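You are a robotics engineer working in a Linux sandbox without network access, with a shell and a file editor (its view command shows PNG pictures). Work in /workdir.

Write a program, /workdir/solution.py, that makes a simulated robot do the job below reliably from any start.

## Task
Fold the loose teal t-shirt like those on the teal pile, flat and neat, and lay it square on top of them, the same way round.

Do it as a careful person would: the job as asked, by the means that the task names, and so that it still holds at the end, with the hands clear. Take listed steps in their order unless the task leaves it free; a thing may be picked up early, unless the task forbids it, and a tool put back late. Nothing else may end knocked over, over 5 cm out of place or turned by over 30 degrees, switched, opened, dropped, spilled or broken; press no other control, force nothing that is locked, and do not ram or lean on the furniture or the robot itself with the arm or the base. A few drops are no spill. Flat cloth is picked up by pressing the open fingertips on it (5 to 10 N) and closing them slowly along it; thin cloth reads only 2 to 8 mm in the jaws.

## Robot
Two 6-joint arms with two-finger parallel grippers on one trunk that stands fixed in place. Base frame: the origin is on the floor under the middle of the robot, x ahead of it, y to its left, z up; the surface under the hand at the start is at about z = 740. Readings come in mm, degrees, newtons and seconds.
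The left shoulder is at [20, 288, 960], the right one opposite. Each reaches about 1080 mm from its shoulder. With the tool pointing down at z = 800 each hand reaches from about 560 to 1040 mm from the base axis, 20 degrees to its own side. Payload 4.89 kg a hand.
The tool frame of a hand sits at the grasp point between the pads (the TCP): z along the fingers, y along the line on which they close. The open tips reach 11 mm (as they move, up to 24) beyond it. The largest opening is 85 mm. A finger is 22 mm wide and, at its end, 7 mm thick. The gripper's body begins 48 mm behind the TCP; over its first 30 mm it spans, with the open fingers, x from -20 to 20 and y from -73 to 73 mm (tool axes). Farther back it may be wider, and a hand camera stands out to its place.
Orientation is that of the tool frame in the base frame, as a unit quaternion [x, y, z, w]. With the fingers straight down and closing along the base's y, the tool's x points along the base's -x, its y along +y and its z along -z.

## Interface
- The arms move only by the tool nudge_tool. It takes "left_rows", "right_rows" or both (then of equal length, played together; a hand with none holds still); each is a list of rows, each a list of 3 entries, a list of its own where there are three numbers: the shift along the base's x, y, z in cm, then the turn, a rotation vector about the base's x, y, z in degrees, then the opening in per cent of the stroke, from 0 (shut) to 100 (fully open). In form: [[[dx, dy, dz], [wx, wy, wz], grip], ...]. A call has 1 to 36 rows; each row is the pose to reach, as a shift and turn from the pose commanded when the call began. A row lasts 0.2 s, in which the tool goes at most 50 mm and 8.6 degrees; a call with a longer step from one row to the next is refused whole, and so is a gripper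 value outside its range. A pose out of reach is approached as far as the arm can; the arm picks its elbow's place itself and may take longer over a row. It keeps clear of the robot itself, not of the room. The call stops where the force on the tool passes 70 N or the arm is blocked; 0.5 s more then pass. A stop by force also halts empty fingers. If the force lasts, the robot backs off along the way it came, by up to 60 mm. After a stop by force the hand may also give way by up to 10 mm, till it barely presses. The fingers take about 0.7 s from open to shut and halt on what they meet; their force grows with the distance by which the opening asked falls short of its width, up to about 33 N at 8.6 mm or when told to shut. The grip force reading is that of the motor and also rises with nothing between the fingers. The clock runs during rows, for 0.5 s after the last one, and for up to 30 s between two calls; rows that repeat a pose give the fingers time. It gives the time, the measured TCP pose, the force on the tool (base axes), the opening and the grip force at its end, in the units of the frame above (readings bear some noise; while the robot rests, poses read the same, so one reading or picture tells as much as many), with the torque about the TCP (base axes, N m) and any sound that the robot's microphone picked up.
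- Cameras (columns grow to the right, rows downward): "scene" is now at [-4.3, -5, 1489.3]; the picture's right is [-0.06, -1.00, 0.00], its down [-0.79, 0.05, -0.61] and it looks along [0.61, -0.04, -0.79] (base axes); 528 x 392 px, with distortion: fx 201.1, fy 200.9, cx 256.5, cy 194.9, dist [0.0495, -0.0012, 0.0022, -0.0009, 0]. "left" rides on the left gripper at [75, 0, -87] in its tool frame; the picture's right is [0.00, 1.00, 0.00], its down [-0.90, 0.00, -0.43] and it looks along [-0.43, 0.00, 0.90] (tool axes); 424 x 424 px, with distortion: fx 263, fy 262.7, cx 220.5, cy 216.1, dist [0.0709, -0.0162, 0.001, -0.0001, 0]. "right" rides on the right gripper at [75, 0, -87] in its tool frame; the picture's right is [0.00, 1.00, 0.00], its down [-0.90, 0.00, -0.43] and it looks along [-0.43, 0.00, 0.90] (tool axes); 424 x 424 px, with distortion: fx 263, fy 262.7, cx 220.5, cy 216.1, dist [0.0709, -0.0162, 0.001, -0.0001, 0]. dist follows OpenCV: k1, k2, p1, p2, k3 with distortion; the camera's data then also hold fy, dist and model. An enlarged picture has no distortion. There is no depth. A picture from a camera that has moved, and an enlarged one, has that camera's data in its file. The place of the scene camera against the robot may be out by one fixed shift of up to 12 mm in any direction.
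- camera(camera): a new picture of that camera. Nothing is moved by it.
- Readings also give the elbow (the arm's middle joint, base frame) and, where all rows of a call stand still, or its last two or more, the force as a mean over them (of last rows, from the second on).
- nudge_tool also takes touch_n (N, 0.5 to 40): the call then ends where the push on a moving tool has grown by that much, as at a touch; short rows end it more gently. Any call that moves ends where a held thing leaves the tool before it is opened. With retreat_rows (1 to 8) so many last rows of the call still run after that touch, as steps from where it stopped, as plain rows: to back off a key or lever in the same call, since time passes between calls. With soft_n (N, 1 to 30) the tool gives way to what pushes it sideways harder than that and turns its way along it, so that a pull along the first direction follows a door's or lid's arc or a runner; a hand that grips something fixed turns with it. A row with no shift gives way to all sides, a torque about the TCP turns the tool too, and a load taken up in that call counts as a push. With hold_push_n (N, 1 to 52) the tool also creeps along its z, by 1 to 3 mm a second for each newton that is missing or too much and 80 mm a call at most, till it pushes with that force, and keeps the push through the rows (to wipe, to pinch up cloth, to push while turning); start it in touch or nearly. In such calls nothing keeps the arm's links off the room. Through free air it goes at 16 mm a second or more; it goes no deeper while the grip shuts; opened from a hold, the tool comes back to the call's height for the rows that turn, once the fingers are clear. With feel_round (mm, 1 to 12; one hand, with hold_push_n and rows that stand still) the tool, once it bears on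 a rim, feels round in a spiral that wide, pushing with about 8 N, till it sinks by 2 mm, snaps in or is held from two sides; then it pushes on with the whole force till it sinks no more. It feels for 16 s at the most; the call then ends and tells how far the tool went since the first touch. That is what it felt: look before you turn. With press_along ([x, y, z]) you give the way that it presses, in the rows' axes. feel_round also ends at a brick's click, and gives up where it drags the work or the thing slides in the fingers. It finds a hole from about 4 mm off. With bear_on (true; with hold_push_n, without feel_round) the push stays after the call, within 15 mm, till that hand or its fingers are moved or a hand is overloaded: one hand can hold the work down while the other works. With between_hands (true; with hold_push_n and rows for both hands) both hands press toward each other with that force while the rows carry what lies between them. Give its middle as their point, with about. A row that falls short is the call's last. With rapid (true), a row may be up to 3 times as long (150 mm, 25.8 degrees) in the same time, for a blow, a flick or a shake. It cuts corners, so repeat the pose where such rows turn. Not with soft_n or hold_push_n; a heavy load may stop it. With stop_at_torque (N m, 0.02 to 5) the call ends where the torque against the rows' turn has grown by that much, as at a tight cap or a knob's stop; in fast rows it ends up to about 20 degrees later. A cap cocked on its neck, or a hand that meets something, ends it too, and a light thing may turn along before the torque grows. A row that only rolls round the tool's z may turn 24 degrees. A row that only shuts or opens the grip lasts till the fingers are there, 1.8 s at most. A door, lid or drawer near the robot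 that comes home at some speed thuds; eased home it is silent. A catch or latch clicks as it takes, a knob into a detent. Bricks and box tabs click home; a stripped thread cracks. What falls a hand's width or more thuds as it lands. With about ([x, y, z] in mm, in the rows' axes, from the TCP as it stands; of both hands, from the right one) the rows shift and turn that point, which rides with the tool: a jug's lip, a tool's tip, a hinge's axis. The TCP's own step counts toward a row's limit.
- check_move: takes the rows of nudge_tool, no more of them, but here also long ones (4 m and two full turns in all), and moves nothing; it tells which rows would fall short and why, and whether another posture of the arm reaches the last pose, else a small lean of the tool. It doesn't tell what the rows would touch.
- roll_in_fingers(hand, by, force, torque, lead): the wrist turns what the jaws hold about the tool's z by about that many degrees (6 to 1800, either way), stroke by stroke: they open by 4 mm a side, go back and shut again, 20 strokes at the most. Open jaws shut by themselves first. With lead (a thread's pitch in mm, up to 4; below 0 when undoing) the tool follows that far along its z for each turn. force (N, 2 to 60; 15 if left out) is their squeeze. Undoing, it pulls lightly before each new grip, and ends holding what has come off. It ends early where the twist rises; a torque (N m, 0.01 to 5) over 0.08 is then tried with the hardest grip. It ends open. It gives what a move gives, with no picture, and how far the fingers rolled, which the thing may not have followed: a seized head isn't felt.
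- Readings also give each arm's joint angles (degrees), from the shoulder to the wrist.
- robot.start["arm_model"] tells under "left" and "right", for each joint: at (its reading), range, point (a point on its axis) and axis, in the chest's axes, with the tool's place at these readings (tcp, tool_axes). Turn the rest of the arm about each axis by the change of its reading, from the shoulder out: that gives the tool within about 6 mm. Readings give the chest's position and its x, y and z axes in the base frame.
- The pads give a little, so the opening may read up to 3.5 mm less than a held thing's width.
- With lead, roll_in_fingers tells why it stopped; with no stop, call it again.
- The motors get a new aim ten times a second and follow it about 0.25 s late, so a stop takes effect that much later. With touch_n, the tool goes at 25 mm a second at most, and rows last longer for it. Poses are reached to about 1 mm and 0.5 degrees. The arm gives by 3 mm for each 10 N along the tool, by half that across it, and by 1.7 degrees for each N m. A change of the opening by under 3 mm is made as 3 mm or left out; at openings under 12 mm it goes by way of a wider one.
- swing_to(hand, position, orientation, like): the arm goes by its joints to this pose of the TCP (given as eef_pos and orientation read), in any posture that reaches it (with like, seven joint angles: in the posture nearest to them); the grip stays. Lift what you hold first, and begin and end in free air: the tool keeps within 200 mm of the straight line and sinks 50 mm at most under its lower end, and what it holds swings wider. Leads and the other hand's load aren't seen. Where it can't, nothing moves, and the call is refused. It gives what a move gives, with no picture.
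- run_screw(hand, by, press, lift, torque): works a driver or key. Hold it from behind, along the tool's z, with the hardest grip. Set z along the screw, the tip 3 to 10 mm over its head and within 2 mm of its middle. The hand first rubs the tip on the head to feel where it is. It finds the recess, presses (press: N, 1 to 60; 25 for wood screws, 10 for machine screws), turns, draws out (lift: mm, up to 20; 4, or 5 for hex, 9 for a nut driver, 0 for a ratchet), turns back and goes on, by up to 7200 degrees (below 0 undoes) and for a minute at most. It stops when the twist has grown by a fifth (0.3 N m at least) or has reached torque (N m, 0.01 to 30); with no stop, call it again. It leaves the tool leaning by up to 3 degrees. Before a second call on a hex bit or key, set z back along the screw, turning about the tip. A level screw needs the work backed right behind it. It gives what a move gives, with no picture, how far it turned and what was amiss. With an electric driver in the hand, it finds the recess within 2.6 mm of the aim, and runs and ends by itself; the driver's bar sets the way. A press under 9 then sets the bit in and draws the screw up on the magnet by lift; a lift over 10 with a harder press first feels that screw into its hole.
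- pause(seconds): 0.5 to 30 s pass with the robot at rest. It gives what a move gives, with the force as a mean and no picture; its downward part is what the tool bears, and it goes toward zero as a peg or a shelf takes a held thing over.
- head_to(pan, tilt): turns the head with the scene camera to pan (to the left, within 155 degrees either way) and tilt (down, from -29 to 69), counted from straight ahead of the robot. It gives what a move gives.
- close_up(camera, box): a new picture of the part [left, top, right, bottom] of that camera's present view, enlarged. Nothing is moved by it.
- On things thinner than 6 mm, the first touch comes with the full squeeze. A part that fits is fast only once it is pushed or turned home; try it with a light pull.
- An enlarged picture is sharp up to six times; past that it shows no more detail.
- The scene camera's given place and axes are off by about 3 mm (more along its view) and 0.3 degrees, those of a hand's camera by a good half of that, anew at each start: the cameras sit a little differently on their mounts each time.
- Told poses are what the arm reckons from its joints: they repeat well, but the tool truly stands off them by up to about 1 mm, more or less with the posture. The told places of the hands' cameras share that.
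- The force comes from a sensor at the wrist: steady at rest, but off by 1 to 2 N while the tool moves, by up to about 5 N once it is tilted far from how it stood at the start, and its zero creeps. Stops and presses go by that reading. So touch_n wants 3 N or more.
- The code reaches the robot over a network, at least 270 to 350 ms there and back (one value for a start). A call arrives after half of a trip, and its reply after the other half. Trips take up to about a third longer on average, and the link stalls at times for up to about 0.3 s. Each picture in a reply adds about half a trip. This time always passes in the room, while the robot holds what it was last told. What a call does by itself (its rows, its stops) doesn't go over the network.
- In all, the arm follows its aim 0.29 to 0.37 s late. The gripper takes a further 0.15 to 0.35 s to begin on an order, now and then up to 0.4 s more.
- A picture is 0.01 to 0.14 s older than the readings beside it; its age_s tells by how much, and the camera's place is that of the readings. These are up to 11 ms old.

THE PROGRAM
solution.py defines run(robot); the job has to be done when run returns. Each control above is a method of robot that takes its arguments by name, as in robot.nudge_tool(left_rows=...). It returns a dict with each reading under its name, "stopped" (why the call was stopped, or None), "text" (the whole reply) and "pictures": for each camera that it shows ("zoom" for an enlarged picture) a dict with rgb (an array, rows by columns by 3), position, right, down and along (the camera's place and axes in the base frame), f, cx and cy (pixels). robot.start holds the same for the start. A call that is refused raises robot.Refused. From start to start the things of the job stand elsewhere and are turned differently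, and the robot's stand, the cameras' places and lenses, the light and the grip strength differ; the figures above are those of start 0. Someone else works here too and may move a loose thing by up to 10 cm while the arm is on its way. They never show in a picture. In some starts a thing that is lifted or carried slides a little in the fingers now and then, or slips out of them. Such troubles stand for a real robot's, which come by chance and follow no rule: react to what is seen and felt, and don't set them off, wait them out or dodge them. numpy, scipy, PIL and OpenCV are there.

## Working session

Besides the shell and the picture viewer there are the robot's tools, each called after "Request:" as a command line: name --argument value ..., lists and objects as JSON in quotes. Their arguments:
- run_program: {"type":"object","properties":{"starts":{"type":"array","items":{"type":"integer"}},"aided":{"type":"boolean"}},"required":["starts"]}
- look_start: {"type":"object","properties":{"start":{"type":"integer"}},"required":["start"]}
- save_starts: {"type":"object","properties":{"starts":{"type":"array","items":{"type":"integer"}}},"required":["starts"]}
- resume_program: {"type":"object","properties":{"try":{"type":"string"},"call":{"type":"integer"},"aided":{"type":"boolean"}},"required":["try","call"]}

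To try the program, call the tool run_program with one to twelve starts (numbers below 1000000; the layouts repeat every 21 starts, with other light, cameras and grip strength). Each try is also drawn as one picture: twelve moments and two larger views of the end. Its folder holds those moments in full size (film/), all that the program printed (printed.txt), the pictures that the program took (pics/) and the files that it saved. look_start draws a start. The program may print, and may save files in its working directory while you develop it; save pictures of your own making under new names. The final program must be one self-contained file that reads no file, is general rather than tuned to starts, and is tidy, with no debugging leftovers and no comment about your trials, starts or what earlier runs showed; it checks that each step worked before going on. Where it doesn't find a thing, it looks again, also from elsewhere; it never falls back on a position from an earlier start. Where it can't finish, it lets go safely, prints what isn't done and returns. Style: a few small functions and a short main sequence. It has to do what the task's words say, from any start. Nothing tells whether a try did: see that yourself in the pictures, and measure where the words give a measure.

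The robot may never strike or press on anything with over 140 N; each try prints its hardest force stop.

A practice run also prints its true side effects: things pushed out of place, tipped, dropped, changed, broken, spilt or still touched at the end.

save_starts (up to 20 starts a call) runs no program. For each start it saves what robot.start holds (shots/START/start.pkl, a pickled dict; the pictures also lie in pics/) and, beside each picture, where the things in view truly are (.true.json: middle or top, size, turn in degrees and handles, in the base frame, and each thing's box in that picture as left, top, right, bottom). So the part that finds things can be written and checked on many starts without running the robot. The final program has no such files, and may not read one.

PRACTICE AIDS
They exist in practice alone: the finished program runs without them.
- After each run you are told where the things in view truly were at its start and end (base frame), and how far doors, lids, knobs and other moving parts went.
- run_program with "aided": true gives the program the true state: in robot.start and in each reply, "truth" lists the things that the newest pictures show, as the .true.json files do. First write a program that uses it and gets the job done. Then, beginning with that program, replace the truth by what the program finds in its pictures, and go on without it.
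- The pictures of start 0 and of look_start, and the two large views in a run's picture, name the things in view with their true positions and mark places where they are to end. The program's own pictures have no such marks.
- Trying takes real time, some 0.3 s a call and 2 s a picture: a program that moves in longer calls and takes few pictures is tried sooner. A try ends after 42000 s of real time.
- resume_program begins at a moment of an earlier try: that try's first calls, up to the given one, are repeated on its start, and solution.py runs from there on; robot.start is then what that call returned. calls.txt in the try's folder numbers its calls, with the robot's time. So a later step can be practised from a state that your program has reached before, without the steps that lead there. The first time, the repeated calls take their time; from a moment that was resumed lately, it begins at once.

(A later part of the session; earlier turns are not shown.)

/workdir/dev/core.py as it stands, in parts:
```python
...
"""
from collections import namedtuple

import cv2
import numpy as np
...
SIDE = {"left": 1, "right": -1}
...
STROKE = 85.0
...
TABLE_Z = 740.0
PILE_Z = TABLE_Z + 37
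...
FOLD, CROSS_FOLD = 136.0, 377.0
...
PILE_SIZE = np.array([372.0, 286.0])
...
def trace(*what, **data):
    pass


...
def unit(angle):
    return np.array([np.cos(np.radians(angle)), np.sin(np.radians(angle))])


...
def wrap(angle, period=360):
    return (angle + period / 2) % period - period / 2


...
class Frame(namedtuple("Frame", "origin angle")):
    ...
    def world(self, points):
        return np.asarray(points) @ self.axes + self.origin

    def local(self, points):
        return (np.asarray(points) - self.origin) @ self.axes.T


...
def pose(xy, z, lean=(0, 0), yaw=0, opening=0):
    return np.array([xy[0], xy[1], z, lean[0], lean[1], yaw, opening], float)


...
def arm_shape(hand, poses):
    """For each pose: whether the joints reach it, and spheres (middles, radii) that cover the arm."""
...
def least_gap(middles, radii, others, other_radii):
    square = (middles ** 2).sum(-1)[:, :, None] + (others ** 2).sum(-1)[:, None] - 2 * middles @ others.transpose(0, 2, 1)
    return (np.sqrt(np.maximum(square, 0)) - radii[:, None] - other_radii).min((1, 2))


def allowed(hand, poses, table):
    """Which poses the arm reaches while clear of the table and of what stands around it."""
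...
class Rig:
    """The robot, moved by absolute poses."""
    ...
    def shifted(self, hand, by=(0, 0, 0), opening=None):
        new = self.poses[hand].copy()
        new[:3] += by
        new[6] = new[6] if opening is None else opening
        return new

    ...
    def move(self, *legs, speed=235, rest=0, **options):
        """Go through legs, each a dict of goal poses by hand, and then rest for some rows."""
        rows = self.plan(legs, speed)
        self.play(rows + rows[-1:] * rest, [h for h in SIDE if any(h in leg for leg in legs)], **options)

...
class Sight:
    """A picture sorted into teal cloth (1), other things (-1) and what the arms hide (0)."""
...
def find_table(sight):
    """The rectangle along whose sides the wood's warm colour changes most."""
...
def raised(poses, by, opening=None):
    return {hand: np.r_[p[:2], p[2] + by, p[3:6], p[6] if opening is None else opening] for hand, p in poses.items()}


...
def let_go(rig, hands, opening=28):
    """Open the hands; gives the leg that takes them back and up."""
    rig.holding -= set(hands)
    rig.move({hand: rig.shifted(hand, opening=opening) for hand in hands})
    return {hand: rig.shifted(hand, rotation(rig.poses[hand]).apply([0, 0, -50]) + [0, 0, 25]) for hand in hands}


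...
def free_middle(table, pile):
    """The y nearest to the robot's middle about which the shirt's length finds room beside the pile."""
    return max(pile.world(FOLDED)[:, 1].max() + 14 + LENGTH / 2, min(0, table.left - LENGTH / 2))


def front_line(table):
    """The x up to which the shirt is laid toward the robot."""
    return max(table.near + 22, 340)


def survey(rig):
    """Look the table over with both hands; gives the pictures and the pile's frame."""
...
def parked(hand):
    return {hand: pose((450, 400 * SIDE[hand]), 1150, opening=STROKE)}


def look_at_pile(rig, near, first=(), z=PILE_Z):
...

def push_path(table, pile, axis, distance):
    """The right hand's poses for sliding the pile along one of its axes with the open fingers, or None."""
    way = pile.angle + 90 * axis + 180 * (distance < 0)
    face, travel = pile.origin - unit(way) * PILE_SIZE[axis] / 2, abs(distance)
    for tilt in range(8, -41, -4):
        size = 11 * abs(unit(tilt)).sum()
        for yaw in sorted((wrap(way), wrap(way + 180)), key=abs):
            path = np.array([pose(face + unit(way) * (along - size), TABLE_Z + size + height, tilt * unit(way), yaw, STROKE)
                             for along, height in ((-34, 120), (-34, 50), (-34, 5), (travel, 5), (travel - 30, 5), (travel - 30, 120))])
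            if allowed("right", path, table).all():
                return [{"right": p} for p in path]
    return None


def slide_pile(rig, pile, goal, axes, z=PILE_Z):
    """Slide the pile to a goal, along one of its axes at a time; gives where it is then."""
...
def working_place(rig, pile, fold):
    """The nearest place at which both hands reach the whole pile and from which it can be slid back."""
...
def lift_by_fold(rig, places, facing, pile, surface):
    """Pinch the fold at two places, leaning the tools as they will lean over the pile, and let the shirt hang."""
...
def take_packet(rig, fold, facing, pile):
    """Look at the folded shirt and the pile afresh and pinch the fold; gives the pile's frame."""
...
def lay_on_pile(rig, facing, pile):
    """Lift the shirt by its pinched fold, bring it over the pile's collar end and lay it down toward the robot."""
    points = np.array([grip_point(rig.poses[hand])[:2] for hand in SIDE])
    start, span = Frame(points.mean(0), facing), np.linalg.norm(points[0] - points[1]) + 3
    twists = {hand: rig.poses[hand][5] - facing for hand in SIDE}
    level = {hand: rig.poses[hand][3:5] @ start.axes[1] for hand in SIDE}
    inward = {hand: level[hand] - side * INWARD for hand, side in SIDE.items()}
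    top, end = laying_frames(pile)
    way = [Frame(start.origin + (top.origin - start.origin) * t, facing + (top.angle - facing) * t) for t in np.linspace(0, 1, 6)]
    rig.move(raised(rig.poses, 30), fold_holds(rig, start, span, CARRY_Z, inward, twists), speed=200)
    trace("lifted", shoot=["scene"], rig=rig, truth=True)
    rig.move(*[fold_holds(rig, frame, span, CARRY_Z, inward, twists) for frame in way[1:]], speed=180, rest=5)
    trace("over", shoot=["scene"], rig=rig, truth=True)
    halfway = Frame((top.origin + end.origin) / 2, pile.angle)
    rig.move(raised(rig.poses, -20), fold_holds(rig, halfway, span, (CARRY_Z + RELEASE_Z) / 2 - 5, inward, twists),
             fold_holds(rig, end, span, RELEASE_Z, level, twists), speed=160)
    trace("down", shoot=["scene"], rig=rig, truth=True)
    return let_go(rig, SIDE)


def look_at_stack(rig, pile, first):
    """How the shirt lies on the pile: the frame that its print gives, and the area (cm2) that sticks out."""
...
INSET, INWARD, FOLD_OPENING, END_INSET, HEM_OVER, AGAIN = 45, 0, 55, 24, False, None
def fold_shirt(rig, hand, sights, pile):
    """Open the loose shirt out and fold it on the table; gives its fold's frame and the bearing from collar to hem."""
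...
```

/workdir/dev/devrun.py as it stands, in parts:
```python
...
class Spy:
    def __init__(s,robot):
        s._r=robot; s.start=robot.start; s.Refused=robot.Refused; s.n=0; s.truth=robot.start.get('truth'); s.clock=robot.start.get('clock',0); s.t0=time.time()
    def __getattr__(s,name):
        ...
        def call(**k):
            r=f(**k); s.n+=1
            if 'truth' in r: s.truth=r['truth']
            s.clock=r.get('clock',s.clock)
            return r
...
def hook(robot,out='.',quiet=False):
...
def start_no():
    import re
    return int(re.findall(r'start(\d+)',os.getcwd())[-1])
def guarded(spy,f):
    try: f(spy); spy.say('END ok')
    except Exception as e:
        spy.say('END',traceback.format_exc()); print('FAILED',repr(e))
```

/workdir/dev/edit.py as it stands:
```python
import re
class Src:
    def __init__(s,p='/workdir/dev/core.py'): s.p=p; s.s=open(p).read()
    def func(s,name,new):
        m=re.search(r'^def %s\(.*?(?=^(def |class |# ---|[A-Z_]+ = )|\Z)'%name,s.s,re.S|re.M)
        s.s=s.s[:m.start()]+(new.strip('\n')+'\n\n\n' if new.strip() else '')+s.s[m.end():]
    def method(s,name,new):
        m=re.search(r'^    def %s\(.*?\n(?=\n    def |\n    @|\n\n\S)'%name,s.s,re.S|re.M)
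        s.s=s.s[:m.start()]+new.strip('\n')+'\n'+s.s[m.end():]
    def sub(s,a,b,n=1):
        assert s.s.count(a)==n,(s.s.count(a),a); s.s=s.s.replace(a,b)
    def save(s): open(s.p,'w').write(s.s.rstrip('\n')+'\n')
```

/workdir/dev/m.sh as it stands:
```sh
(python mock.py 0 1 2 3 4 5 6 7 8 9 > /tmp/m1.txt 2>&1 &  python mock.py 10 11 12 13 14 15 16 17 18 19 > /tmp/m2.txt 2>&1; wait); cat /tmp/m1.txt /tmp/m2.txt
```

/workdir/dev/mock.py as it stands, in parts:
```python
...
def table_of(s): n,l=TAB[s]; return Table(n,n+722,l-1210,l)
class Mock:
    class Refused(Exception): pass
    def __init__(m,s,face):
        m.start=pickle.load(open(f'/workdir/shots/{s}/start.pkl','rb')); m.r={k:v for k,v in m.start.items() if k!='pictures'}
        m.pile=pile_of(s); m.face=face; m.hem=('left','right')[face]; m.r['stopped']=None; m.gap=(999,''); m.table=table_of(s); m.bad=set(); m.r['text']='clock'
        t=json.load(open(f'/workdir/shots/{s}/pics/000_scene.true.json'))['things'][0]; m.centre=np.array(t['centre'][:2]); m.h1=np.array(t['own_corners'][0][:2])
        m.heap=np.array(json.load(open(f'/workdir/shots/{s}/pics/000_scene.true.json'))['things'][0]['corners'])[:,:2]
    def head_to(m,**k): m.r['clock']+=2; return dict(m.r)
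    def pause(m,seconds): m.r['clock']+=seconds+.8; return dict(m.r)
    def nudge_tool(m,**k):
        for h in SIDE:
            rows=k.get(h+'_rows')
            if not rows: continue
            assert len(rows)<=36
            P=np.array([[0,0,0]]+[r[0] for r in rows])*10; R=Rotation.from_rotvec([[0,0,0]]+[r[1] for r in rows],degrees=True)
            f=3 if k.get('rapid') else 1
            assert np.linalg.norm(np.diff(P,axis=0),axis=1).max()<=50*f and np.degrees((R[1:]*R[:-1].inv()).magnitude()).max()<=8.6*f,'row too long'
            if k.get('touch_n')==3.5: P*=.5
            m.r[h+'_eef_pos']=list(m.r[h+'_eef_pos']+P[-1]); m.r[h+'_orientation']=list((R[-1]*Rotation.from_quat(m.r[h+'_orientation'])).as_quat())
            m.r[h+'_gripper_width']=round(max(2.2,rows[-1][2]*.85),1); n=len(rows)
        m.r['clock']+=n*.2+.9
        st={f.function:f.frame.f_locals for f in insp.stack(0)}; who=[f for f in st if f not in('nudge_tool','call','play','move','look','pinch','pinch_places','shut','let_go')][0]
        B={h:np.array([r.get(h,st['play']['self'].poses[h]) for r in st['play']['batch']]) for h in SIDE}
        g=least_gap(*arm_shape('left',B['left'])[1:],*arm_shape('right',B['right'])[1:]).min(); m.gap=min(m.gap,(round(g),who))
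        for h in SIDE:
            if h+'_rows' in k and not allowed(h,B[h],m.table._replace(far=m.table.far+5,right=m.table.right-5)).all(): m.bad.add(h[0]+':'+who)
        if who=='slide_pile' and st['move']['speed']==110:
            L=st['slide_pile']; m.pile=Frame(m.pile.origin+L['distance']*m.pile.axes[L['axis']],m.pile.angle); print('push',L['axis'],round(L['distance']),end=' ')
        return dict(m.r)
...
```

```bash
cd /workdir/dev; python - <<'E'
from edit import Src
s=Src()
s.func('push_path','''
def push_path(table, pile, axis, distance):
    """The right hand's poses for sliding the pile along one of its axes with the open fingers, or None."""
    way = pile.angle + 90 * axis + 180 * (distance < 0)
    face, travel = pile.origin - unit(way) * PILE_SIZE[axis] / 2, abs(distance)
    for gap, tilt, yaw in product((34, 18), range(8, -41, -4), sorted((wrap(way), wrap(way + 180)), key=abs)):
        size = 11 * abs(unit(tilt)).sum()
        stops = (-gap, 120), (-gap, 50), (-gap, 5), (travel, 5), (travel - 30, 5), (travel - 30, 120)
        path = np.array([pose(face + unit(way) * (along - size), TABLE_Z + size + height, tilt * unit(way), yaw, STROKE)
                         for along, height in stops])
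        if allowed("right", path, table).all():
            return [{"right": p} for p in path]
    return None
''')
s.sub('from collections import namedtuple\n','from collections import namedtuple\nfrom itertools import product\n')
s.save()
m=Src('/workdir/dev/mock.py')
m.sub("m.bad.add(h[0]+':'+who)","m.bad.add(h[0]+':'+who+why(h,B[h],m.table))")
m.sub("class Mock:",'''def why(h,P,table):
    reached,middles,radii=arm_shape(h,P); x,y,z=np.moveaxis(middles,-1,0); out=[]
    over=(x+radii>table.near)&(radii>22)&(radii<60)
    if not reached.all(): out.append('reach'+str(P[~reached][0].round().astype(int).tolist()))
    g=least_gap(middles[:,:12],radii[:12],middles[:,32:],radii[32:]).min()
    if g<=35: out.append(f'self{g:.0f}')
    if (over&(z-radii<TABLE_Z+18)).any(): out.append('table')
    if (over&(y+radii>table.left+110)&(z-radii<np.where(x>table.near+380,1060,810))).any(): out.append('toy')
    if (y-radii<table.right+7).any(): out.append(f'wall{(y-radii).min()-table.right:.0f}')
    if (x+radii>table.far-10).any(): out.append(f'far{table.far-(x+radii).max():.0f}')
    if ((np.hypot(x+30,y)<radii+110)|((x-radii<205)&(z-radii<790))).any(): out.append('body')
    return '('+','.join(out)+')'
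class Mock:''')
m.save()
E
FACES=[0,1] sh m.sh
```

```text
0 0 143 (33, 'turn_over') l:lay_out(self34)
0 1 166 (29, 'turn_over') r:lay_out(self33) r:turn_over(body)
1 0 push 1 210 push 0 -90 push 0 90 push 1 -210 200 (9, 'fold_in_half')
1 1 push 1 210 push 0 -90 push 0 90 push 1 -210 221 (22, 'fold_in_half') r:lay_out(self31)
2 0 142 (27, 'lay_on_pile') l:lay_out(self33) r:turn_over(body) l:lay_out(body)
2 1 162 (23, 'lift_by_fold') l:look_at_shirt(self35) r:turn_over(body)
3 0 142 (35, 'turn_over') l:lay_out(body) l:lay_out(self32)
3 1 164 (26, 'lift_by_fold') l:look_at_shirt(self35) r:turn_over(body)
4 0 140 (29, 'turn_over') r:turn_over(body)
4 1 165 (26, 'lay_on_pile') l:look_at_shirt(self32) r:turn_over(body) r:lay_out(self30) l:fold_shirt(toy) r:look_at_shirt(self32)
5 0 push 1 120 push 1 -120 175 (32, 'turn_over') l:lay_out(self31)
5 1 push 1 120 push 1 -120 196 (18, 'fold_in_half') r:lay_out(self35)
6 0 141 (24, 'lay_on_pile') l:lay_out(self31) r:turn_over(body)
6 1 164 (23, 'lay_on_pile') r:look_at_stack(body)
7 0 143 (26, 'turn_over') r:turn_over(body)
7 1 163 (26, 'lay_on_pile') l:look_at_shirt(self33) r:look_at_shirt(self33) r:fold_shirt(body) r:turn_over(body) r:lay_out(self30)
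8 0 push 1 135 push 1 -135 173 (40, 'fold_in_half') r:turn_over(body)
8 1 push 1 135 push 1 -135 197 (33, 'fold_in_half') r:turn_over(body)
9 0 push 1 120 push 0 -165 push 0 165 push 1 -120 199 (37, 'fold_in_half')
9 1 push 1 120 push 0 -165 push 0 165 push 1 -120 222 (31, 'fold_in_half') r:turn_over(body)
10 0 push 1 225 push 1 -225 175 (12, 'fold_in_half') l:look_at_shirt(self34) l:lay_out(self28)
10 1 push 1 225 push 1 -225 198 (20, 'fold_in_half')
11 0 push 1 60 push 1 -60 174 (30, 'turn_over') l:look_at_stack(body) l:lay_out(self31)
11 1 push 1 60 push 1 -60 197 (18, 'fold_in_half') r:lay_out(self35)
12 0 142 (26, 'turn_over') l:lay_out(self33) l:look_at_stack(body)
12 1 164 (26, 'turn_over') l:look_at_stack(body) r:lay_out(self33)
13 0 push 1 30 push 1 -30 170 (41, 'turn_over')
13 1 push 1 30 push 1 -30 193 (27, 'turn_over') l:look_at_shirt(self32)
14 0 push 1 330 push 0 -239 push 0 240 push 1 -329 208 (29, 'fold_shirt') r:look_at_shirt(self34)
14 1 FAILED Trouble("the pile is out of both hands' reach")
130 (33, 'turn_over') r:look_at_shirt(self30)
15 0 141 (32, 'turn_over') l:lay_out(body) l:lay_on_pile(self35) r:turn_over(body) l:lay_out(self35)
15 1 162 (28, 'lay_on_pile') r:look_at_shirt(self35) r:turn_over(body)
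16 0 push 1 60 push 1 -60 171 (39, 'turn_over')
16 1 push 1 60 push 1 -60 196 (26, 'fold_shirt') l:look_at_shirt(self34) l:look_at_shirt(self32) r:turn_over(body)
17 0 push 1 195 push 1 -195 177 (17, 'take_lowest') l:turn_over(body) l:fold_in_half(body)
17 1 push 1 195 push 1 -195 200 (17, 'take_lowest') r:look_at_shirt(body) r:lay_out(self32)
18 0 140 (29, 'turn_over') r:turn_over(body)
18 1 164 (35, 'turn_over') r:turn_over(body) l:look_at_shirt(self33)
19 0 140 (25, 'turn_over') r:turn_over(body) l:lay_out(self32) r:look_at_shirt(self34)
19 1 162 (26, 'lay_on_pile') r:turn_over(body)
```

```bash
cd /workdir/dev; python - <<'E'
from edit import Src
s=Src()
s.sub('trace("over", shoot=["scene"], rig=rig, truth=True)','trace("over", shoot=["scene", "left", "right"], rig=rig, truth=True)')
s.func('run','''
def put_down(rig, pile):
    """Lower what the hands hold onto the free part of the table, let it go and draw the hands back."""
    held, rig.holding = rig.holding, set()
    x, y = front_line(rig.table) + 250, free_middle(rig.table, pile)
    over = {hand: pose((x, y + 130 * SIDE[hand] * (len(held) - 1)), 1200) for hand in held}
    lift = {hand: rig.shifted(hand, (0, 0, max(0, 1000 - rig.poses[hand][2]))) for hand in SIDE}
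    if held:
        with suppress(Trouble, rig.robot.Refused):
            rig.move(lift, {**parked("left"), **parked("right"), **over}, raised(over, -380))
    rig.move(let_go(rig, SIDE, STROKE))
    rig.move({hand: rig.shifted(hand, (0, 0, max(0, 950 - rig.poses[hand][2]))) for hand in SIDE}, {**parked("left"), **parked("right")})


def run(robot):
    global INSET, INWARD
    rig = Rig(robot)
    rig.table = find_table(Sight(robot.start["pictures"]["scene"], rig.poses))
    for hand in ("left", "right") * 2:
        sights, home = survey(rig)
        try:
            fold, facing = fold_shirt(rig, hand, sights, home)
            break
        except Trouble as trouble:
            trace("TROUBLE", trouble)
            print("Starting over:", trouble)
            put_down(rig, home)
    pile = home = look_at_pile(rig, home.origin)
    goal = working_place(rig, home, fold)
    trace("goal", home, home.local(goal.origin))
    if np.linalg.norm(goal.origin - home.origin) > 1:
        slide_pile(rig, home, goal, (1, 0))
        pile = look_at_pile(rig, goal.origin)
    take_packet(rig, fold, facing, pile)
    shirt, outside = look_at_stack(rig, pile, [lay_on_pile(rig, facing, pile)])
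    for INSET, INWARD in AGAIN or ():
        if not shirt:
            break
        lift_by_fold(rig, [pile.world([-183 + 16, pile.local(shirt.world([-170, 0]))[1] + s * (FOLD + 4 - INSET)]) for s in (1, -1)], pile.angle, pile, PILE_Z + 8)
        shirt, outside = look_at_stack(rig, pile, [lay_on_pile(rig, pile.angle, pile)])
    if np.linalg.norm(goal.origin - home.origin) > 1:
        slide_pile(rig, pile, home, (0, 1), PILE_Z + 12)
        look_at_stack(rig, home, [])
''')
s.sub('from collections import namedtuple\n','from collections import namedtuple\nfrom contextlib import suppress\n')
s.save()
E
(INSET=45 INWARD=0 AGAIN='[(45,20)]' python mock.py 0; INSET=30 INWARD=0 AGAIN='[(60,0)]' python mock.py 2;  INSET=60 INWARD=0 AGAIN='[(30,20)]' python mock.py 6;  INSET=45 INWARD=20 AGAIN='[(45,0)]' python mock.py 18 ) > /tmp/a 2>&1 &
(INSET=60 INWARD=20 python mock.py 7; HEM_OVER=True python mock.py 12 19 3 15 4) > /tmp/b 2>&1; wait; cat /tmp/a /tmp/b; grep -A12 "packet" /tmp/mock/6_0/log.txt | cut -c1-200
```

```text
0 0 FAILED Trouble('the left hand cannot pinch at [ 353. -457.]')
144 (33, 'turn_over') l:lay_out(self34)
2 0 173 (35, 'lay_on_pile') l:lay_out(self33) l:lay_out(body) r:turn_over(body)
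6 0 FAILED Trouble('the left hand cannot pinch at [ 244. -360.]')
142 (25, 'look_at_stack') r:look_at_stack(body) r:turn_over(body) l:lay_out(self31)
18 0 172 (26, 'lay_on_pile') l:lay_on_pile(body) r:turn_over(body)
7 0 144 (26, 'turn_over') r:turn_over(body)
12 0 142 (19, 'fold_in_half') l:lay_out(self33) r:fold_in_half(body) r:turn_over(body)
19 0 141 (36, 'turn_over') l:lay_out(self32) r:look_at_shirt(self34)
3 0 141 (39, 'fold_in_half') r:turn_over(body) l:lay_out(body) l:lay_out(self32) r:fold_in_half(body)
15 0 141 (40, 'fold_in_half') r:turn_over(body) l:lay_out(body) r:fold_in_half(body) l:lay_out(self35)
4 0 141 (43, 'fold_in_half') l:fold_in_half(toy) l:turn_over(toy)
[50 110s 3] packet Frame([473.  97.],449.6) [0. 0.] [[ -1.6  -4.3  -2.4  -2.9  -3.2]
 [343.4 340.7 342.7 342.1 341.9]] [[-139.4 -141.  -140.2]
 [ 140.6  139.   139.8]]
[51 115s 3]   . l[383, 111, 769, 30, 0, 0] w55.0 F[0.0, 0.0, 0.0] r[552, 111, 766, 0, 0, 0] w55.0 F[0.0, 0.0, 0.0]
[52 116s 3]   . l[383, 111, 769, 30, 0, 0] w2.2 F[0.0, 0.0, 0.0] r[552, 111, 766, 0, 0, 0] w2.2 F[0.0, 0.0, 0.0]
[53 120s 3]   . l[381, 111, 1156, 30, 0, 0] w2.2 F[0.0, 0.0, 0.0] r[554, 111, 1158, 0, 0, 0] w2.2 F[0.0, 0.0, 0.0]
[54 120s 3] lifted
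[55 127s 3]   . l[599, -336, 1155, 10, -30, -83] w2.2 F[0.0, 0.0, 0.0] r[622, -507, 1158, 0, 0, -83] w2.2 F[0.0, 0.0, 0.0]
[58 127s 3] over
[59 133s 3]   . l[277, -374, 811, -36, -44, -83] w2.2 F[0.0, 0.0, 0.0] r[289, -549, 819, -5, 4, -83] w2.2 F[0.0, 0.0, 0.0]
[60 133s 3] down
[61 135s 3]   . l[277, -374, 811, -41, -42, -83] w28.0 F[0.0, 0.0, 0.0] r[289, -549, 819, -5, 4, -83] w28.0 F[0.0, 0.0, 0.0]
[62 142s 3]   . l[450, 400, 1150, 0, 0, 0] w85.0 F[0.0, 0.0, 0.0] r[418, -455, 1200, -6, 1, 0] w85.0 F[0.0, 0.0, 0.0]
```

```bash
cd /workdir/dev; AGAIN='[(45,0)]' sh m.sh | cut -c1-130; for s in $(seq 0 19); do echo L$s; grep -B1 -E "\] (over|down)" /tmp/mock/${s}_0/log.txt | grep '  \.' | head -2 | sed 's/ w2.2 F\[0.0, 0.0, 0.0\]//g' | cut -d. -f2- | tr '\n' ' '; echo; done | paste - -
```

```text
0 0 FAILED Trouble('the left hand cannot pinch at [ 353. -457.]')
144 (33, 'turn_over') l:lay_out(self34)
1 0 push 1 210 push 0 -90 push 0 90 push 1 -210 232 (9, 'fold_in_half')
2 0 173 (27, 'lay_on_pile') l:lay_out(self33) l:lay_out(body) r:turn_over(body)
3 0 175 (35, 'turn_over') l:lay_out(self32) l:lay_out(body) l:lay_on_pile(body)
4 0 FAILED Trouble('the left hand cannot pinch at [ 323. -407.]')
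142 (29, 'turn_over') r:turn_over(body)
5 0 push 1 120 push 1 -120 207 (32, 'turn_over') l:lay_out(self31)
6 0 FAILED Trouble('the left hand cannot pinch at [ 246. -375.]')
142 (24, 'lay_on_pile') l:lay_out(self31) r:turn_over(body)
7 0 176 (26, 'turn_over') r:lay_on_pile(body) r:turn_over(body)
8 0 push 1 135 push 1 -135 206 (40, 'fold_in_half') r:turn_over(body)
9 0 push 1 120 push 0 -165 push 0 165 push 1 -120 230 (37, 'fold_in_half')
10 0 push 1 225 push 1 -225 208 (12, 'fold_in_half') l:lay_out(self28) l:look_at_shirt(self34)
11 0 push 1 60 FAILED Trouble('the left hand cannot pinch at [ 366. -454.]')
159 (30, 'turn_over') l:lay_out(self31) l:look_at_stack(body)
12 0 174 (26, 'turn_over') l:lay_on_pile(body) l:lay_out(self33) l:look_at_stack(body)
13 0 push 1 30 push 1 -30 202 (41, 'turn_over')
14 0 push 1 330 push 0 -239 push 0 240 push 1 -329 239 (29, 'fold_shirt') r:look_at_shirt(self34)
15 0 173 (32, 'turn_over') r:turn_over(body) l:lay_out(body) l:lay_out(self35) l:lay_on_pile(self35)
16 0 push 1 60 push 1 -60 204 (39, 'turn_over')
17 0 push 1 195 FAILED Trouble('the left hand cannot pinch at [ 306. -509.]')
161 (17, 'take_lowest') l:fold_in_half(body) l:turn_over(body)
18 0 172 (29, 'turn_over') r:turn_over(body) l:lay_on_pile(body)
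19 0 173 (25, 'turn_over') r:turn_over(body) r:look_at_shirt(self34) r:lay_on_pile(body) l:lay_out(self32)
L0	 l[686, -336, 1154, 23, -34, -72] r[752, -531, 1158, 0, 0, -72]  l[377, -440, 815, -19, -34, -72] r[431, -634, 819, 0, 0, -72] 
L1	 l[788, -306, 1148, 27, -57, -99] r[765, -509, 1158, 0, 0, -99]  l[464, -258, 817, -5, -30, -99] r[433, -456, 819, 0, 0, -99] 
L2	 l[733, -164, 1157, 13, -18, -94] r[723, -362, 1158, 0, 0, -94]  l[401, -143, 819, 0, -6, -94] r[387, -338, 819, 0, 0, -94] 
L3	 l[750, -204, 1156, 24, -17, -71] r[819, -392, 1158, 0, 0, -71]  l[440, -314, 818, -5, -13, -71] r[500, -501, 819, 0, 0, -71] 
L4	 l[651, -266, 1156, 11, -28, -68] r[727, -454, 1158, 0, 0, -68]  l[349, -391, 815, -25, -28, -68] r[414, -579, 819, 0, 0, -68] 
L5	 l[782, -303, 1149, 25, -53, -95] r[772, -510, 1158, 0, 0, -95]  l[454, -278, 817, -3, -30, -95] r[436, -480, 819, 0, 0, -95] 
L6	 l[599, -321, 1156, 4, -30, -83] r[624, -522, 1158, 0, 0, -83]  l[275, -359, 811, -36, -44, -83] r[290, -564, 819, -3, 5, -83] 
L7	 l[721, -346, 1148, 9, -61, -100] r[689, -553, 1158, 0, 0, -100]  l[393, -293, 816, -6, -35, -100] r[357, -494, 819, 0, 0, -100] 
L8	 l[864, -217, 1148, 32, -54, -75] r[916, -416, 1157, 18, 0, -75]  l[544, -308, 816, 9, -35, -75] r[596, -503, 819, 0, 0, -75] 
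L9	 l[847, -246, 1146, 29, -63, -95] r[837, -452, 1158, 0, 0, -95]  l[519, -221, 816, -3, -36, -95] r[501, -423, 819, 0, 0, -95] 
L10	 l[795, -298, 1148, 22, -60, -92] r[827, -502, 1158, 0, 0, -82]  l[466, -351, 817, 4, -29, -92] r[493, -549, 819, 0, 0, -82] 
L11	 l[711, -370, 1149, 21, -55, -79] r[754, -575, 1158, 0, 0, -79]  l[391, -442, 817, -17, -21, -79] r[423, -639, 819, 0, 0, -79] 
L12	 l[717, -339, 1149, 13, -57, -88] r[727, -547, 1158, 0, 0, -88]  l[387, -356, 816, -10, -32, -88] r[390, -559, 819, 0, 0, -88] 
L13	 l[863, -212, 1148, 29, -55, -80] r[900, -415, 1158, 12, 0, -80]  l[537, -274, 816, 6, -35, -80] r[572, -473, 819, 0, 0, -80] 
L14	 l[831, -263, 1148, 31, -54, -104] r[794, -463, 1158, 0, 0, -104]  l[513, -191, 817, -6, -23, -104] r[466, -384, 819, 0, 0, -104] 
L15	 l[799, -296, 1149, 26, -56, -92] r[765, -500, 1158, 0, 0, -102]  l[478, -231, 817, -6, -29, -92] r[435, -429, 819, 0, 0, -102] 
L16	 l[844, -246, 1148, 32, -54, -76] r[894, -446, 1158, 12, 0, -76]  l[523, -331, 816, 9, -35, -76] r[571, -527, 819, 0, 0, -76] 
L17	 l[647, -422, 1149, 32, -51, -78] r[697, -630, 1157, -4, 18, -78]  l[334, -494, 813, -28, -41, -78] r[367, -699, 818, -4, 18, -78] 
L18	 l[665, -243, 1156, 8, -24, -84] r[689, -439, 1158, -6, -10, -84]  l[335, -274, 815, -11, -35, -84] r[353, -476, 819, -3, -5, -84] 
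L19	 l[738, -279, 1151, 1, -54, -93] r[731, -485, 1158, -9, -8, -93]  l[403, -265, 816, -2, -36, -93] r[392, -469, 819, 0, 0, -93] 
```

```bash
cd /workdir; python - <<'E'
import sys; sys.path.insert(0,'dev')
from edit import Src
d=Src('/workdir/dev/devrun.py')
d.sub("            r=f(**k); s.n+=1\n","            if s.clock>s.cap: raise SystemError('time cap')\n            r=f(**k); s.n+=1\n")
d.sub("s._r=robot;","s._r=robot; s.cap=9999;")
d.save()
E
cat > solution.py <<'E'
import sys; sys.path.insert(0,'/workdir/dev')
import core, devrun
V={0:(45,0,False,None),2:(30,0,False,[(60,0),(45,20)]),3:(60,0,False,[(30,20),(45,0)]),6:(45,0,False,None),18:(45,20,False,[(45,0),(30,0)]),
   20:(45,0,False,[(45,0)]),7:(30,20,False,[(60,20)]),12:(45,0,True,[(30,0)]),1:(45,0,False,None),8:(60,0,False,None),9:(30,0,False,None),14:(45,0,False,None)}
def run(robot):
    spy=devrun.hook(robot); n=devrun.start_no(); spy.cap=250
    core.INSET,core.INWARD,core.HEM_OVER,core.AGAIN=V[n%21]
    devrun.guarded(spy,core.run)
E
cp dev/core.py dev/core_v8.py
```

```text
(no output)
```

Request:
run_program --starts '[147,148,149,150,153,154,155,156,159,161,165,167]' --aided true

```text
start 147: the program ran to its end; ended at 171 s after 65 calls; force stops 0; side effects: none; picture: runs/008_start147/film.png
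truly, at the start (base frame, mm): loose teal t-shirt middle [519.0, -47.0, 781.0], its own corners (two of the hem, then the upper outer ends) [[406.0, 40.0, 742.0], [526.0, -30.0, 741.0], [412.0, -90.0, 743.0], [481.0, 51.0, 741.0]], the middle of its top edge [648.0, -103.0, 749.0], 13% lying open; folded teal t-shirt middle [542.0, -496.0, 769.0], turned -72.0 degrees; folded teal t-shirt middle [553.0, -488.0, 749.0], turned -75.0 degrees
truly, at the end (base frame, mm): loose teal t-shirt middle [518.0, -504.0, 790.0], its own corners (two of the hem, then the upper outer ends) [[673.0, -345.0, 786.0], [701.0, -540.0, 789.0], [570.0, -568.0, 799.0], [562.0, -447.0, 795.0]], the middle of its top edge [667.0, -456.0, 786.0], 30% lying open; folded teal t-shirt middle [542.0, -496.0, 769.0], turned -72.0 degrees; grey key cover middle [465.0, 600.0, 747.0], turned 0.0 degrees

start 148: the program ran to its end; ended at 228 s after 89 calls; force stops 0; side effects: none; picture: runs/008_start148/film.png
truly, at the start (base frame, mm): loose teal t-shirt middle [648.0, -296.0, 781.0], its own corners (two of the hem, then the upper outer ends) [[511.0, -254.0, 742.0], [648.0, -277.0, 741.0], [563.0, -374.0, 743.0], [577.0, -218.0, 741.0]], the middle of its top edge [788.0, -303.0, 749.0], 13% lying open; folded teal t-shirt middle [649.0, -605.0, 769.0], turned -99.0 degrees; folded teal t-shirt middle [665.0, -604.0, 749.0], turned -101.0 degrees
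truly, at the end (base frame, mm): loose teal t-shirt middle [628.0, -605.0, 789.0], its own corners (two of the hem, then the upper outer ends) [[853.0, -516.0, 765.0], [810.0, -706.0, 788.0], [625.0, -619.0, 784.0], [660.0, -619.0, 800.0]], the middle of its top edge [766.0, -633.0, 787.0], 32% lying open; white piano key middle [512.0, 450.0, 746.0], turned -89.0 degrees; white piano key middle [512.0, 500.0, 746.0], turned -89.0 degrees; folded teal t-shirt middle [645.0, -606.0, 769.0], turned -98.0 degrees; white piano key middle [512.0, 550.0, 746.0], turned -88.0 degrees

start 149: the program ran to its end; ended at 227 s after 92 calls; force stops 0; side effects: none; picture: runs/008_start149/film.png
truly, at the start (base frame, mm): loose teal t-shirt middle [586.0, 104.0, 781.0], its own corners (two of the hem, then the upper outer ends) [[445.0, 125.0, 742.0], [583.0, 122.0, 741.0], [514.0, 14.0, 743.0], [505.0, 171.0, 741.0]], the middle of its top edge [726.0, 118.0, 749.0], 13% lying open; folded teal t-shirt middle [541.0, -251.0, 769.0], turned -94.0 degrees; folded teal t-shirt middle [558.0, -254.0, 749.0], turned -97.0 degrees
truly, at the end (base frame, mm): loose teal t-shirt middle [573.0, -259.0, 792.0], its own corners (two of the hem, then the upper outer ends) [[593.0, -145.0, 781.0], [695.0, -435.0, 742.0], [656.0, -368.0, 792.0], [680.0, -130.0, 794.0]], the middle of its top edge [722.0, -288.0, 796.0], 30% lying open; folded teal t-shirt middle [541.0, -251.0, 769.0], turned -94.0 degrees

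start 150: the program ran to its end; ended at 250 s after 98 calls; force stops 0; side effects: gig tee is still touched; picture: runs/008_start150/film.png
truly, at the start (base frame, mm): loose teal t-shirt middle [594.0, -65.0, 781.0], its own corners (two of the hem, then the upper outer ends) [[469.0, 4.0, 742.0], [598.0, -47.0, 741.0], [495.0, -123.0, 743.0], [541.0, 26.0, 741.0]], the middle of its top edge [730.0, -101.0, 749.0], 13% lying open; folded teal t-shirt middle [609.0, -361.0, 769.0], turned -71.0 degrees; folded teal t-shirt middle [620.0, -354.0, 749.0], turned -74.0 degrees
truly, at the end (base frame, mm): loose teal t-shirt middle [620.0, -23.0, 1334.0], its own corners (two of the hem, then the upper outer ends) [[630.0, -15.0, 1714.0], [617.0, 31.0, 1420.0], [652.0, 23.0, 1067.0], [586.0, -69.0, 1205.0]], the middle of its top edge [624.0, -83.0, 1041.0], 7% lying open; folded teal t-shirt middle [609.0, -361.0, 769.0], turned -71.0 degrees; folded teal t-shirt middle [620.0, -354.0, 749.0], turned -74.0 degrees
Starting over: no cloth in the right hand
Starting over: the right hand cannot pinch at [346. 447.]
FAILED SystemError('time cap')

start 153: the program ran to its end; ended at 166 s after 64 calls; force stops 0; side effects: none; picture: runs/008_start153/film.png
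truly, at the start (base frame, mm): loose teal t-shirt middle [507.0, 25.0, 781.0], its own corners (two of the hem, then the upper outer ends) [[367.0, 52.0, 742.0], [505.0, 44.0, 741.0], [431.0, -62.0, 743.0], [428.0, 95.0, 741.0]], the middle of its top edge [647.0, 34.0, 749.0], 13% lying open; folded teal t-shirt middle [424.0, -448.0, 769.0], turned -83.0 degrees; folded teal t-shirt middle [438.0, -435.0, 749.0], turned -86.0 degrees
truly, at the end (base frame, mm): loose teal t-shirt middle [398.0, -448.0, 790.0], its own corners (two of the hem, then the upper outer ends) [[592.0, -343.0, 786.0], [594.0, -523.0, 794.0], [460.0, -453.0, 786.0], [439.0, -440.0, 795.0]], the middle of its top edge [540.0, -427.0, 785.0], 31% lying open; folded teal t-shirt middle [424.0, -448.0, 769.0], turned -83.0 degrees; folded teal t-shirt middle [438.0, -435.0, 749.0], turned -86.0 degrees

start 154: the program ran to its end; ended at 209 s after 79 calls; force stops 0; side effects: none; picture: runs/008_start154/film.png
truly, at the start (base frame, mm): loose teal t-shirt middle [477.0, -75.0, 781.0], its own corners (two of the hem, then the upper outer ends) [[343.0, -26.0, 742.0], [478.0, -56.0, 741.0], [389.0, -149.0, 743.0], [411.0, 6.0, 741.0]], the middle of its top edge [617.0, -89.0, 749.0], 13% lying open; folded teal t-shirt middle [520.0, -423.0, 769.0], turned -100.0 degrees; folded teal t-shirt middle [535.0, -421.0, 749.0], turned -103.0 degrees
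truly, at the end (base frame, mm): loose teal t-shirt middle [532.0, -416.0, 790.0], its own corners (two of the hem, then the upper outer ends) [[614.0, -375.0, 781.0], [648.0, -540.0, 781.0], [625.0, -504.0, 808.0], [641.0, -291.0, 751.0]], the middle of its top edge [662.0, -443.0, 806.0], 30% lying open; grey key cover middle [515.0, 550.0, 747.0], turned 0.0 degrees; folded teal t-shirt middle [519.0, -423.0, 769.0], turned -100.0 degrees

start 155: the program ran to its end; ended at 196 s after 79 calls; force stops 0; side effects: none; picture: runs/008_start155/film.png
truly, at the start (base frame, mm): loose teal t-shirt middle [776.0, -107.0, 781.0], its own corners (two of the hem, then the upper outer ends) [[669.0, -13.0, 742.0], [784.0, -90.0, 741.0], [667.0, -144.0, 743.0], [744.0, -7.0, 741.0]], the middle of its top edge [901.0, -171.0, 749.0], 13% lying open; folded teal t-shirt middle [749.0, -502.0, 769.0], turned -75.0 degrees; folded teal t-shirt middle [761.0, -492.0, 749.0], turned -77.0 degrees
truly, at the end (base frame, mm): loose teal t-shirt middle [736.0, -507.0, 791.0], its own corners (two of the hem, then the upper outer ends) [[904.0, -402.0, 795.0], [937.0, -534.0, 791.0], [803.0, -500.0, 784.0], [778.0, -508.0, 798.0]], the middle of its top edge [879.0, -480.0, 792.0], 30% lying open; folded teal t-shirt middle [751.0, -500.0, 769.0], turned -75.0 degrees

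start 156: the program ran to its end; ended at 252 s after 100 calls; force stops 0; side effects: gig pile was pushed out of place; picture: runs/008_start156/film.png
truly, at the start (base frame, mm): loose teal t-shirt middle [703.0, -138.0, 781.0], its own corners (two of the hem, then the upper outer ends) [[596.0, -44.0, 742.0], [711.0, -122.0, 741.0], [593.0, -174.0, 743.0], [671.0, -38.0, 741.0]], the middle of its top edge [828.0, -203.0, 749.0], 13% lying open
truly, at the end (base frame, mm): loose teal t-shirt middle [662.0, -314.0, 791.0], its own corners (two of the hem, then the upper outer ends) [[871.0, -243.0, 770.0], [845.0, -426.0, 782.0], [727.0, -323.0, 784.0], [713.0, -295.0, 791.0]], the middle of its top edge [796.0, -330.0, 789.0], 31% lying open; folded teal t-shirt middle [671.0, -321.0, 769.0], turned -94.0 degrees
FAILED SystemError('time cap')

start 159: the program ran to its end; ended at 199 s after 78 calls; force stops 0; side effects: none; picture: runs/008_start159/film.png
truly, at the start (base frame, mm): loose teal t-shirt middle [567.0, -162.0, 781.0], its own corners (two of the hem, then the upper outer ends) [[446.0, -86.0, 742.0], [571.0, -145.0, 741.0], [464.0, -216.0, 743.0], [519.0, -69.0, 741.0]], the middle of its top edge [700.0, -206.0, 749.0], 13% lying open; folded teal t-shirt middle [535.0, -456.0, 769.0], turned -88.0 degrees; folded teal t-shirt middle [552.0, -450.0, 749.0], turned -91.0 degrees
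truly, at the end (base frame, mm): loose teal t-shirt middle [530.0, -437.0, 787.0], its own corners (two of the hem, then the upper outer ends) [[680.0, -301.0, 764.0], [657.0, -542.0, 789.0], [611.0, -453.0, 795.0], [622.0, -378.0, 790.0]], the middle of its top edge [721.0, -441.0, 779.0], 33% lying open; grey key cover middle [515.0, 550.0, 747.0], turned 0.0 degrees; folded teal t-shirt middle [535.0, -456.0, 769.0], turned -88.0 degrees

start 161: the program ran to its end; ended at 251 s after 105 calls; force stops 0; side effects: gig tee is still touched; picture: runs/008_start161/film.png
truly, at the start (base frame, mm): loose teal t-shirt middle [716.0, -364.0, 781.0], its own corners (two of the hem, then the upper outer ends) [[588.0, -303.0, 742.0], [719.0, -346.0, 741.0], [621.0, -429.0, 743.0], [658.0, -277.0, 741.0]], the middle of its top edge [854.0, -392.0, 749.0], 13% lying open
truly, at the end (base frame, mm): loose teal t-shirt middle [734.0, -137.0, 767.0], its own corners (two of the hem, then the upper outer ends) [[686.0, -7.0, 777.0], [705.0, -32.0, 741.0], [673.0, -267.0, 762.0], [816.0, -13.0, 741.0]], the middle of its top edge [770.0, -326.0, 743.0], 19% lying open
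Starting over: the shirt did not open out
Starting over: the shirt did not open out
FAILED SystemError('time cap')

start 165: the program ran to its end; ended at 166 s after 64 calls; force stops 0; side effects: none; picture: runs/008_start165/film.png
truly, at the start (base frame, mm): loose teal t-shirt middle [557.0, 32.0, 781.0], its own corners (two of the hem, then the upper outer ends) [[424.0, 82.0, 742.0], [558.0, 51.0, 741.0], [468.0, -41.0, 743.0], [492.0, 114.0, 741.0]], the middle of its top edge [697.0, 17.0, 749.0], 13% lying open; folded teal t-shirt middle [489.0, -365.0, 769.0], turned -84.0 degrees; folded teal t-shirt middle [503.0, -353.0, 749.0], turned -86.0 degrees
truly, at the end (base frame, mm): loose teal t-shirt middle [469.0, -376.0, 790.0], its own corners (two of the hem, then the upper outer ends) [[660.0, -251.0, 788.0], [662.0, -458.0, 788.0], [503.0, -449.0, 795.0], [492.0, -382.0, 790.0]], the middle of its top edge [613.0, -351.0, 786.0], 31% lying open; folded teal t-shirt middle [489.0, -365.0, 769.0], turned -84.0 degrees
FAILED Trouble('the left hand cannot pinch at [ 316. -323.]')

start 167: the program ran to its end; ended at 192 s after 79 calls; force stops 0; side effects: none; picture: runs/008_start167/film.png
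truly, at the start (base frame, mm): loose teal t-shirt middle [628.0, 133.0, 781.0], its own corners (two of the hem, then the upper outer ends) [[518.0, 224.0, 742.0], [635.0, 150.0, 741.0], [520.0, 93.0, 743.0], [593.0, 232.0, 741.0]], the middle of its top edge [755.0, 72.0, 749.0], 13% lying open; folded teal t-shirt middle [582.0, -285.0, 769.0], turned -85.0 degrees; folded teal t-shirt middle [597.0, -275.0, 749.0], turned -87.0 degrees
truly, at the end (base frame, mm): loose teal t-shirt middle [581.0, -265.0, 786.0], its own corners (two of the hem, then the upper outer ends) [[706.0, -128.0, 742.0], [782.0, -340.0, 784.0], [658.0, -282.0, 792.0], [670.0, -159.0, 789.0]], the middle of its top edge [691.0, -253.0, 785.0], 33% lying open; folded teal t-shirt middle [582.0, -285.0, 769.0], turned -85.0 degrees
```

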